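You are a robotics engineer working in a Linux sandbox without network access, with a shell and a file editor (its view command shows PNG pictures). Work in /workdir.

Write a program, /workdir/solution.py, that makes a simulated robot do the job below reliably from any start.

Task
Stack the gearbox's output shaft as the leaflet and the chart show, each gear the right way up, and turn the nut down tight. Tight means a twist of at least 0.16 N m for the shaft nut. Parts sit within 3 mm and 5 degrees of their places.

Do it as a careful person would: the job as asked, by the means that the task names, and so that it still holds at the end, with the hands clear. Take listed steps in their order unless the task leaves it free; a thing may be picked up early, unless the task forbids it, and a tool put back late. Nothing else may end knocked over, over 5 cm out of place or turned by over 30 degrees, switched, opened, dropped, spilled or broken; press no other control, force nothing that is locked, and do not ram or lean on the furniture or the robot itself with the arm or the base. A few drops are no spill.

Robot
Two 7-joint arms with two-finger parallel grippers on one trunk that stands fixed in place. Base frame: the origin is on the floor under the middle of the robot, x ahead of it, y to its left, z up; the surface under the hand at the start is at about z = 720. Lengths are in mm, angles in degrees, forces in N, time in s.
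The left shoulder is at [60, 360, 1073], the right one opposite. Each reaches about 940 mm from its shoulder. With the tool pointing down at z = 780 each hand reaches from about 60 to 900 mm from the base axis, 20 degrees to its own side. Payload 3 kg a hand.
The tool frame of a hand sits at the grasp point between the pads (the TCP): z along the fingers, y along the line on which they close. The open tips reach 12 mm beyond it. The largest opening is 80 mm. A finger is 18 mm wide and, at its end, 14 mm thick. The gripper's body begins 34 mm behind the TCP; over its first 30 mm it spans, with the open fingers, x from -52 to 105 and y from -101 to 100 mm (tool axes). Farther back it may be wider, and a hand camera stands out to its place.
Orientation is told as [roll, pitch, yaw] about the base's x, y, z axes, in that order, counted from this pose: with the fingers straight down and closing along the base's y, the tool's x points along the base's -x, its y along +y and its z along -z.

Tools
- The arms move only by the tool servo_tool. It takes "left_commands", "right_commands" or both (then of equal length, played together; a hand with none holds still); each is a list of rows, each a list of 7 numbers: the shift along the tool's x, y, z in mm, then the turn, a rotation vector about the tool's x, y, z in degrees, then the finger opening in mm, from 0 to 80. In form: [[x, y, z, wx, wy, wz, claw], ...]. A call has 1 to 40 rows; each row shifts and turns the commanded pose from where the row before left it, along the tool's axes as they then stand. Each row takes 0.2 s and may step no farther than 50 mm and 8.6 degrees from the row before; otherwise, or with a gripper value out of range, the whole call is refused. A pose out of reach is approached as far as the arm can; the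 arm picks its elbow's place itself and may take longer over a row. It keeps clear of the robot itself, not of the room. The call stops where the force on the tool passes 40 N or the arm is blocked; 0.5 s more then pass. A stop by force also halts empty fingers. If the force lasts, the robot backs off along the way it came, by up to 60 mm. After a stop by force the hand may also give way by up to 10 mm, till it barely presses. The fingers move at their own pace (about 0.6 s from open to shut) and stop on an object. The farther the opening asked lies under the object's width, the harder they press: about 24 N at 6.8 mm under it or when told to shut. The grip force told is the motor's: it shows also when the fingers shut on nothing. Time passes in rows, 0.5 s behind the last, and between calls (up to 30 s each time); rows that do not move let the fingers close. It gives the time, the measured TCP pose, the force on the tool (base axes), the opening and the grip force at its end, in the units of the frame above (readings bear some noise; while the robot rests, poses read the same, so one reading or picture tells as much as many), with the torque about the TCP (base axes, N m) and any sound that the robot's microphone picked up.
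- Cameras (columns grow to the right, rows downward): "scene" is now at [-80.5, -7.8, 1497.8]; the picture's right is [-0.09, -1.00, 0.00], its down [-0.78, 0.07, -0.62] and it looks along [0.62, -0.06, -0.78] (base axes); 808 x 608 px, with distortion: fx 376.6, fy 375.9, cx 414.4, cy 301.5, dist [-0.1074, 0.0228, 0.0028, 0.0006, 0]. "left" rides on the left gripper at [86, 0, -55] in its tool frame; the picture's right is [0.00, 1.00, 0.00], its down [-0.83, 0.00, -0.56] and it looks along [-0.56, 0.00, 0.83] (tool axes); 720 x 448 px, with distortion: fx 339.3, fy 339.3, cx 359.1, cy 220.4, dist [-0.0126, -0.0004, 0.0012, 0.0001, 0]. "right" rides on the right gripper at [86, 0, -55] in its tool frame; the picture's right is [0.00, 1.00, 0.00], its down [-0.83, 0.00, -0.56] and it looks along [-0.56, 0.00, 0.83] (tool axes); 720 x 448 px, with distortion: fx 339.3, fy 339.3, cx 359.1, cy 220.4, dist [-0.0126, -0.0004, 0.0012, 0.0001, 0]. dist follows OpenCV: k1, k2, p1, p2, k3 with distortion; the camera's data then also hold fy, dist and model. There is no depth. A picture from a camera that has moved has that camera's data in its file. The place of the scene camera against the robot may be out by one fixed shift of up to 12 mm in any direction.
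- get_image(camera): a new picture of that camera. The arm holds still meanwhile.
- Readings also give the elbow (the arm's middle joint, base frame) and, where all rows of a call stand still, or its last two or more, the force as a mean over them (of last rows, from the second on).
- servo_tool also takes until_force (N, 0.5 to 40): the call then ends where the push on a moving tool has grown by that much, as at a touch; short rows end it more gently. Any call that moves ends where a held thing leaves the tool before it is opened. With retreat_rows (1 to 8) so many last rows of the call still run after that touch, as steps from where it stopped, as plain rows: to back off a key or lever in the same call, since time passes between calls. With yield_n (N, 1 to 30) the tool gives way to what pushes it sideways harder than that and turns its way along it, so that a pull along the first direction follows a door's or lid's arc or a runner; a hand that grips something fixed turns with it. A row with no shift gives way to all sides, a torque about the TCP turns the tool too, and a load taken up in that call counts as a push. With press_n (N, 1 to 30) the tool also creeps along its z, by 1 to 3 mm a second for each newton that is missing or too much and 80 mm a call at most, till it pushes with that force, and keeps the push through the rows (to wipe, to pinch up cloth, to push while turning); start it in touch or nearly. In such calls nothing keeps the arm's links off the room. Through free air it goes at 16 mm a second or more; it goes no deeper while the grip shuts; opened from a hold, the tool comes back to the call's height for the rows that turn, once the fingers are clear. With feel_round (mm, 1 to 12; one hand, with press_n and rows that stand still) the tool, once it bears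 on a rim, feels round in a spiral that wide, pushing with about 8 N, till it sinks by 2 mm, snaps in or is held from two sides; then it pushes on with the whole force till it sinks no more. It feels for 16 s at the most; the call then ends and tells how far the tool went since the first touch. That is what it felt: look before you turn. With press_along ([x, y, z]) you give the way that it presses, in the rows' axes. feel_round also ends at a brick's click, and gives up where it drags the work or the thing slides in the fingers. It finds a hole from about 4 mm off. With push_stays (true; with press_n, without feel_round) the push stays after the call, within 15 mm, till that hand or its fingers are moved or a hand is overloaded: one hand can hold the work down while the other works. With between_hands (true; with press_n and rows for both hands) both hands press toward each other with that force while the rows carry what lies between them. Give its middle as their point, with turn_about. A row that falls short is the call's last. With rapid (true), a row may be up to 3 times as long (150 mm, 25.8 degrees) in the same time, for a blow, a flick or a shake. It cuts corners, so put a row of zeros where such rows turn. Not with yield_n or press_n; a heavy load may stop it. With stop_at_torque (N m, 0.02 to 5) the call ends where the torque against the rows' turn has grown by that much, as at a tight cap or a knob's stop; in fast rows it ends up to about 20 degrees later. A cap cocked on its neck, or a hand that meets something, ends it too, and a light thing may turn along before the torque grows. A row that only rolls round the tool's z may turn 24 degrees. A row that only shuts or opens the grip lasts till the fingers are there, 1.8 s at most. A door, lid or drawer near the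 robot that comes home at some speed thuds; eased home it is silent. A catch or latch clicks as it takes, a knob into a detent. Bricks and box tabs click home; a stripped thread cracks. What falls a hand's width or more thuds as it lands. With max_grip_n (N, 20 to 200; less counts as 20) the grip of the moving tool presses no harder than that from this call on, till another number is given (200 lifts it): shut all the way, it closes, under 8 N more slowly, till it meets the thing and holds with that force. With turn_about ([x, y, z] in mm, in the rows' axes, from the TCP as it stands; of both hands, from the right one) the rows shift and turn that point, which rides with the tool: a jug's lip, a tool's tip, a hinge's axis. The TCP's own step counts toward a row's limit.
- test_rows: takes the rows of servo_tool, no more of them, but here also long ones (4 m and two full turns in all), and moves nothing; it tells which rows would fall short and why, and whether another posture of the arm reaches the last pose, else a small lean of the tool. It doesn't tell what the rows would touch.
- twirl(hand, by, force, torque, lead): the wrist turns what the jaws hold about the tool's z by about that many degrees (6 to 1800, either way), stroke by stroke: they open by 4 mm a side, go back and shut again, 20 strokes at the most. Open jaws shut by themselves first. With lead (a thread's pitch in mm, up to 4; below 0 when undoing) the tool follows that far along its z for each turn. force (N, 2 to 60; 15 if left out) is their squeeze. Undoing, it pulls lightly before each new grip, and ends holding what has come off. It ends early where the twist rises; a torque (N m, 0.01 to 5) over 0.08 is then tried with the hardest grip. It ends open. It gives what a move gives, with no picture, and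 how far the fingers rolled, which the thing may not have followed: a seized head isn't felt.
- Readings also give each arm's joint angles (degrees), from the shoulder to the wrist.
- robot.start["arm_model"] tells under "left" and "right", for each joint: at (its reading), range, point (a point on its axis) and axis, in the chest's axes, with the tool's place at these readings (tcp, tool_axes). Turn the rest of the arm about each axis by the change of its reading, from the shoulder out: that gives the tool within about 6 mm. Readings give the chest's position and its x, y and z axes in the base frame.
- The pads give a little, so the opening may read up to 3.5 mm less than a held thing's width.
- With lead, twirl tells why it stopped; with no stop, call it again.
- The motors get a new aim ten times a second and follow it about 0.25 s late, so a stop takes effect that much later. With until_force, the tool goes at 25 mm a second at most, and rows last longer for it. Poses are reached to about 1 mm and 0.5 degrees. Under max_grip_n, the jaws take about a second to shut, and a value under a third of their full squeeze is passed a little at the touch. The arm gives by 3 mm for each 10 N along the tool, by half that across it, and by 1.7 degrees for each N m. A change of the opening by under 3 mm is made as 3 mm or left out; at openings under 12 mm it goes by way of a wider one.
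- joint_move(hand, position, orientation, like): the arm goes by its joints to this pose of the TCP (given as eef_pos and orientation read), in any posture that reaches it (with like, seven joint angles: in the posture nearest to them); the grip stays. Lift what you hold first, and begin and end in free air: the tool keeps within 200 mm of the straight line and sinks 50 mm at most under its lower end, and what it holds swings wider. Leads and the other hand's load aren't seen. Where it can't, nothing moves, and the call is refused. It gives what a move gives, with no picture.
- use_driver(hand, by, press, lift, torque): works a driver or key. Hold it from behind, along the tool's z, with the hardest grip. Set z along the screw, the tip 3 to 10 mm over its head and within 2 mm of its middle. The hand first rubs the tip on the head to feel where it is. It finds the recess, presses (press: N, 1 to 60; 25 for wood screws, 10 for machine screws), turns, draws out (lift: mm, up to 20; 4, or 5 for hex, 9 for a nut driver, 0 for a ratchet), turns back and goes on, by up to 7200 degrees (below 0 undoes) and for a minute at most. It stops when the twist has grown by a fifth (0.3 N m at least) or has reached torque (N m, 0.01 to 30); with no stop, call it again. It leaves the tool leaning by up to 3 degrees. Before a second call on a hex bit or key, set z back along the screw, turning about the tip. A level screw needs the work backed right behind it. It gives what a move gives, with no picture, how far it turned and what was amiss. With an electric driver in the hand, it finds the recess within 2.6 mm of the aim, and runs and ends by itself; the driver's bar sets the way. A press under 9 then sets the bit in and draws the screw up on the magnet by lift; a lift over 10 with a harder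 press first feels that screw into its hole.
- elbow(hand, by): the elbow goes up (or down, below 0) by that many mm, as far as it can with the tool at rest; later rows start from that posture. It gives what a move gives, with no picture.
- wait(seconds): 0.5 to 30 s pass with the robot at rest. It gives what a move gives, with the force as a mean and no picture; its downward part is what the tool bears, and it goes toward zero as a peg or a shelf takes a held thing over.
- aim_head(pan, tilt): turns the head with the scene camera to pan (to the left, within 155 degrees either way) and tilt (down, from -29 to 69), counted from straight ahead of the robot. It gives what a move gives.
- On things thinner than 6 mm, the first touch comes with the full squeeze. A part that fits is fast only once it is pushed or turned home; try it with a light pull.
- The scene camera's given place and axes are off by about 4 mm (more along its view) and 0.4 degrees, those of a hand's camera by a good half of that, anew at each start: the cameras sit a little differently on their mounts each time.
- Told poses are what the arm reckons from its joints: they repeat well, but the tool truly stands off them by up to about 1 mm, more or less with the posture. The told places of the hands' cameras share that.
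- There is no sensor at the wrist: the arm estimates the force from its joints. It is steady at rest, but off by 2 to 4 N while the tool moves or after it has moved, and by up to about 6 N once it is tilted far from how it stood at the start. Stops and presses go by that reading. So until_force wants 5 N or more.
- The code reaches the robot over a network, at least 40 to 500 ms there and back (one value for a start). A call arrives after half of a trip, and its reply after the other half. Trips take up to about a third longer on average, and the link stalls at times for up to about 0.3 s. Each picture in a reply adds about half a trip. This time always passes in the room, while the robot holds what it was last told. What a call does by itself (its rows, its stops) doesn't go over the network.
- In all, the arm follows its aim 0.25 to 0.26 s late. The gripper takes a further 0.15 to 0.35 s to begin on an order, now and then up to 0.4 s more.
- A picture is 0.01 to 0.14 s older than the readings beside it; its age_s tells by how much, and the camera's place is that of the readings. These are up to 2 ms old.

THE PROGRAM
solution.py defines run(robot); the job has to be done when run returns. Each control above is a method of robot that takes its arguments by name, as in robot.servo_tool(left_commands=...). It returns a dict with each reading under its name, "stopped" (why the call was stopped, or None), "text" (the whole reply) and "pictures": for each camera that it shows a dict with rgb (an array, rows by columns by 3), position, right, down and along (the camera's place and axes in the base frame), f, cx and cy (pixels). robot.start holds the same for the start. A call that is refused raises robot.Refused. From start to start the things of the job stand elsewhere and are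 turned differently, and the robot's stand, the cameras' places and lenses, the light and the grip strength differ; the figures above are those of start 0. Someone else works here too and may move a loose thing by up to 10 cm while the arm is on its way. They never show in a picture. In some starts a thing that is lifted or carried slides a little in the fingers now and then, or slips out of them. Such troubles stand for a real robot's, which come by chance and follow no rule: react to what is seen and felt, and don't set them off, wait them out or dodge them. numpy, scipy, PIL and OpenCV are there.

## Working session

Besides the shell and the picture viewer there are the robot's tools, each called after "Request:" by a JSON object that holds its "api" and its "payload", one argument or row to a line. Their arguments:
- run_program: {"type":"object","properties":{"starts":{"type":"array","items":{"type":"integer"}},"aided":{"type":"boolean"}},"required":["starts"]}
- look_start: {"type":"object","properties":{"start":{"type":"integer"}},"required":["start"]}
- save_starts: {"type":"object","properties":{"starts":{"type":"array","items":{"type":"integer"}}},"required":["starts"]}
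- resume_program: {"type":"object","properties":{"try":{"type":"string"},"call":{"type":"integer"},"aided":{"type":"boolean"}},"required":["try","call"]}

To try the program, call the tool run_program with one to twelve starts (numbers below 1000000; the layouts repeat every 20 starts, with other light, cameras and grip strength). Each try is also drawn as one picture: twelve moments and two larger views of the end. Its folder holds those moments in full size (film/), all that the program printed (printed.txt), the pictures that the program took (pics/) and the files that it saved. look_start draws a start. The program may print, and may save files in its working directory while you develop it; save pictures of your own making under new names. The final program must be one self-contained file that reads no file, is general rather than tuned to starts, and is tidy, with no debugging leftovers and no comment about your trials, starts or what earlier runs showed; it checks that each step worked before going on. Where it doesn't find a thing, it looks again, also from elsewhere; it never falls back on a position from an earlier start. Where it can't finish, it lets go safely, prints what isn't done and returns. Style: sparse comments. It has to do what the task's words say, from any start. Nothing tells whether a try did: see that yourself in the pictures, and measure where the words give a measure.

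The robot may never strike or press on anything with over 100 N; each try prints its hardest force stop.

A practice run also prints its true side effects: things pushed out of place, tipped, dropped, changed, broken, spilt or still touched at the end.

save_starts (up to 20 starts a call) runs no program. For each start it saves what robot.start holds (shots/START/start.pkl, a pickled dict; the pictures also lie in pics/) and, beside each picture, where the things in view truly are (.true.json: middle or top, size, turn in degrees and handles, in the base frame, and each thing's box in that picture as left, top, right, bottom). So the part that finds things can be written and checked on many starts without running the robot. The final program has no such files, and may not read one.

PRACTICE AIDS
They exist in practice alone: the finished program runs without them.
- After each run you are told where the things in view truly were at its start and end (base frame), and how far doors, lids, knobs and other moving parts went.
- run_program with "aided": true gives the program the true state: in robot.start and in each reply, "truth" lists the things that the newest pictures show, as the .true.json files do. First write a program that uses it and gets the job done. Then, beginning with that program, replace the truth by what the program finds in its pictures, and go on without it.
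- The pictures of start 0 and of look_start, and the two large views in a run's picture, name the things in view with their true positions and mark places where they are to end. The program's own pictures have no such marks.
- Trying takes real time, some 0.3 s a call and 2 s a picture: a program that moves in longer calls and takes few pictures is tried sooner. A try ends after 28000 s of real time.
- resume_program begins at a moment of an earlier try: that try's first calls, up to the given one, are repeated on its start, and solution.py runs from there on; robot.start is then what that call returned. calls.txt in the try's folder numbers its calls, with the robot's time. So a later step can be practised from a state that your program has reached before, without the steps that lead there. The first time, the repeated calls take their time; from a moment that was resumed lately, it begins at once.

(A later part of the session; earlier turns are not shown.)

Request:
{"api": "run_program", "payload": {
  "starts": [0],
  "aided": true
}}

```text
start 0: the program ran to its end; ended at 24 s after 17 calls; force stops 0; side effects: none; picture: runs/014_start0/film.png
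truly, at the start (base frame, mm): large ball bearing middle [391.0, 72.0, 728.0], turned -147.0 degrees; thrust washer middle [691.0, -267.0, 735.0], turned -72.0 degrees; needle bearing middle [446.0, -93.0, 734.0], turned 102.0 degrees; first gear middle [536.0, -305.0, 734.0], turned -171.0 degrees; brass synchro ring middle [697.0, 224.0, 737.0], turned -80.0 degrees; synchro hub middle [605.0, 115.0, 728.0], turned 155.0 degrees; shift sleeve middle [542.0, -439.0, 730.0], turned 165.0 degrees; brass synchro ring middle [681.0, 317.0, 737.0], turned -80.0 degrees; needle bearing middle [572.0, -88.0, 734.0], turned -71.0 degrees; second gear middle [507.0, 319.0, 734.0], turned -106.0 degrees; thrust washer middle [666.0, 406.0, 735.0], turned -80.0 degrees; third gear middle [496.0, 150.0, 731.0], turned -14.0 degrees; spacer ring middle [702.0, -361.0, 726.0], turned 92.0 degrees; fourth gear middle [645.0, -78.0, 730.0], turned -106.0 degrees; small ball bearing middle [373.0, -357.0, 727.0], turned 100.0 degrees; nut washer middle [664.0, -186.0, 734.0], turned -72.0 degrees
truly, at the end (base frame, mm): large ball bearing middle [391.0, 72.0, 728.0], turned -147.0 degrees; thrust washer middle [691.0, -267.0, 735.0], turned -72.0 degrees; needle bearing middle [446.0, -93.0, 734.0], turned 102.0 degrees; first gear middle [536.0, -305.0, 734.0], turned -171.0 degrees; brass synchro ring middle [697.0, 224.0, 737.0], turned -80.0 degrees; synchro hub middle [605.0, 115.0, 728.0], turned 155.0 degrees; shift sleeve middle [542.0, -439.0, 730.0], turned 165.0 degrees; brass synchro ring middle [681.0, 317.0, 737.0], turned -80.0 degrees; needle bearing middle [572.0, -88.0, 734.0], turned -71.0 degrees; second gear middle [507.0, 319.0, 734.0], turned -106.0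 degrees; thrust washer middle [666.0, 406.0, 735.0], turned -80.0 degrees; third gear middle [496.0, 150.0, 731.0], turned -14.0 degrees; spacer ring middle [702.0, -361.0, 726.0], turned 92.0 degrees; fourth gear middle [645.0, -78.0, 730.0], turned -106.0 degrees; small ball bearing middle [373.0, -357.0, 727.0], turned 100.0 degrees; nut washer middle [664.0, -186.0, 734.0], turned -72.0 degrees
jm None [625.6, 72.0, 1019.7] [0.1, -0.3, -0.3] [-0.01, 0.15, 0.05] [24.2, 17.5, 3.1, 102.9, -1.0, 59.6, -122.3]
down None [625.3, 71.2, 809.8] [-0.6, -0.3, 0.5] [0.02, 0.09, -0.07] [25.1, 36.4, 2.0, 107.5, -2.0, 36.1, -121.7]
2 None [625.2, 72.0, 795.2] [-0.9, -1.5, 0.0] [0.16, 0.1, -0.03] [25.0, 38.1, 2.0, 107.2, -2.2, 34.7, -121.6]
5 None [625.1, 72.0, 779.8] [-0.5, -0.1, 0.0] [0.04, 0.03, -0.15] [24.9, 40.0, 2.1, 106.6, -2.4, 33.4, -121.4]
8 None [625.3, 72.1, 764.8] [-1.5, 0.2, -0.3] [-0.07, 0.04, -0.16] [24.9, 41.9, 2.1, 106.0, -2.6, 32.2, -121.3]
11 None [625.5, 73.5, 750.7] [-1.4, -0.9, -0.8] [0.1, 0.07, -0.16] [26.0, 43.8, 0.9, 105.2, -1.3, 31.0, -122.3]
```

```bash
cd /workdir && cat src/a_core.py > solution.py && cat >> solution.py <<'EOF'

def run(robot):
    def show(tag): print(tag, rep['stopped'], rep['left_eef_pos'], rep['left_orientation'], rep['left_force'], rep['left_moment'], rep['left_joint angles'], rep['left_opening'])
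    rep = robot.start; show('start')
    rep = robot.servo_tool(left_commands=[[0, 0, 18.6, 0, 0, 0, 66]] * 3); show('down')
    robot.get_image(camera='scene'); robot.get_image(camera='left')
EOF
```

```text
(no output)
```

Request:
{"api": "resume_program", "payload": {
  "try": "011_start0",
  "call": 267
}}

```text
start 0: the program ran to its end; ended at 422 s after 3 calls; force stops 0; side effects: none; picture: runs/015_start0/film.png
truly, at the start (base frame, mm): large ball bearing middle [391.0, 72.0, 728.0], turned -147.0 degrees; thrust washer middle [691.0, -267.0, 735.0], turned -72.0 degrees; needle bearing middle [446.0, -93.0, 734.0], turned 102.0 degrees; first gear middle [536.0, -305.0, 734.0], turned -171.0 degrees; brass synchro ring middle [697.0, 224.0, 737.0], turned -80.0 degrees; synchro hub middle [605.0, 115.0, 728.0], turned 155.0 degrees; shift sleeve middle [542.0, -439.0, 730.0], turned 165.0 degrees; brass synchro ring middle [681.0, 317.0, 737.0], turned -80.0 degrees; needle bearing middle [572.0, -88.0, 734.0], turned -71.0 degrees; second gear middle [507.0, 319.0, 734.0], turned -106.0 degrees; thrust washer middle [666.0, 406.0, 735.0], turned -80.0 degrees; third gear middle [496.0, 150.0, 731.0], turned -14.0 degrees; spacer ring middle [702.0, -361.0, 726.0], turned 92.0 degrees; fourth gear middle [645.0, -78.0, 730.0], turned -106.0 degrees; small ball bearing middle [373.0, -357.0, 727.0], turned 100.0 degrees; nut washer middle [664.0, -186.0, 734.0], turned -72.0 degrees
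truly, at the end (base frame, mm): large ball bearing middle [545.0, 0.0, 756.0], turned -145.0 degrees; first gear middle [545.0, -1.0, 782.0], turned -174.0 degrees; brass synchro ring middle [545.0, -1.0, 793.0], turned -39.0 degrees; synchro hub middle [624.0, 71.0, 728.0], turned -105.0 degrees; shift sleeve middle [542.0, -439.0, 730.0], turned 165.0 degrees; brass synchro ring middle [681.0, 317.0, 737.0], turned -80.0 degrees; needle bearing middle [486.0, -133.0, 734.0], turned -146.0 degrees; second gear middle [507.0, 319.0, 734.0], turned -106.0 degrees; thrust washer middle [666.0, 406.0, 735.0], turned -80.0 degrees; third gear middle [496.0, 150.0, 731.0], turned -14.0 degrees; spacer ring middle [702.0, -361.0, 726.0], turned 92.0 degrees; fourth gear middle [645.0, -78.0, 730.0], turned -106.0 degrees; small ball bearing middle [373.0, -357.0, 727.0], turned 100.0 degrees; nut washer middle [664.0, -186.0, 734.0], turned -72.0 degrees; shaft nut middle [441.0, -295.0, 726.0], turned -37.0 degrees; ribbed board middle [681.0, 315.0, 726.0], turned -80.0 degrees
start None [625.0, 71.9, 809.3] [-0.1, -0.1, -149.8] [-1.2, -1.4, 0.6] [0.24, -0.24, -0.17] [25.8, 36.4, 1.3, 107.5, -1.2, 36.2, -122.0] 65.8
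down None [625.5, 72.4, 754.0] [-0.1, -0.1, -149.8] [-1.2, -0.8, 1.4] [-0.11, -0.25, 0.06] [25.4, 43.4, 1.6, 105.3, -2.0, 31.5, -121.5] 65.8
```

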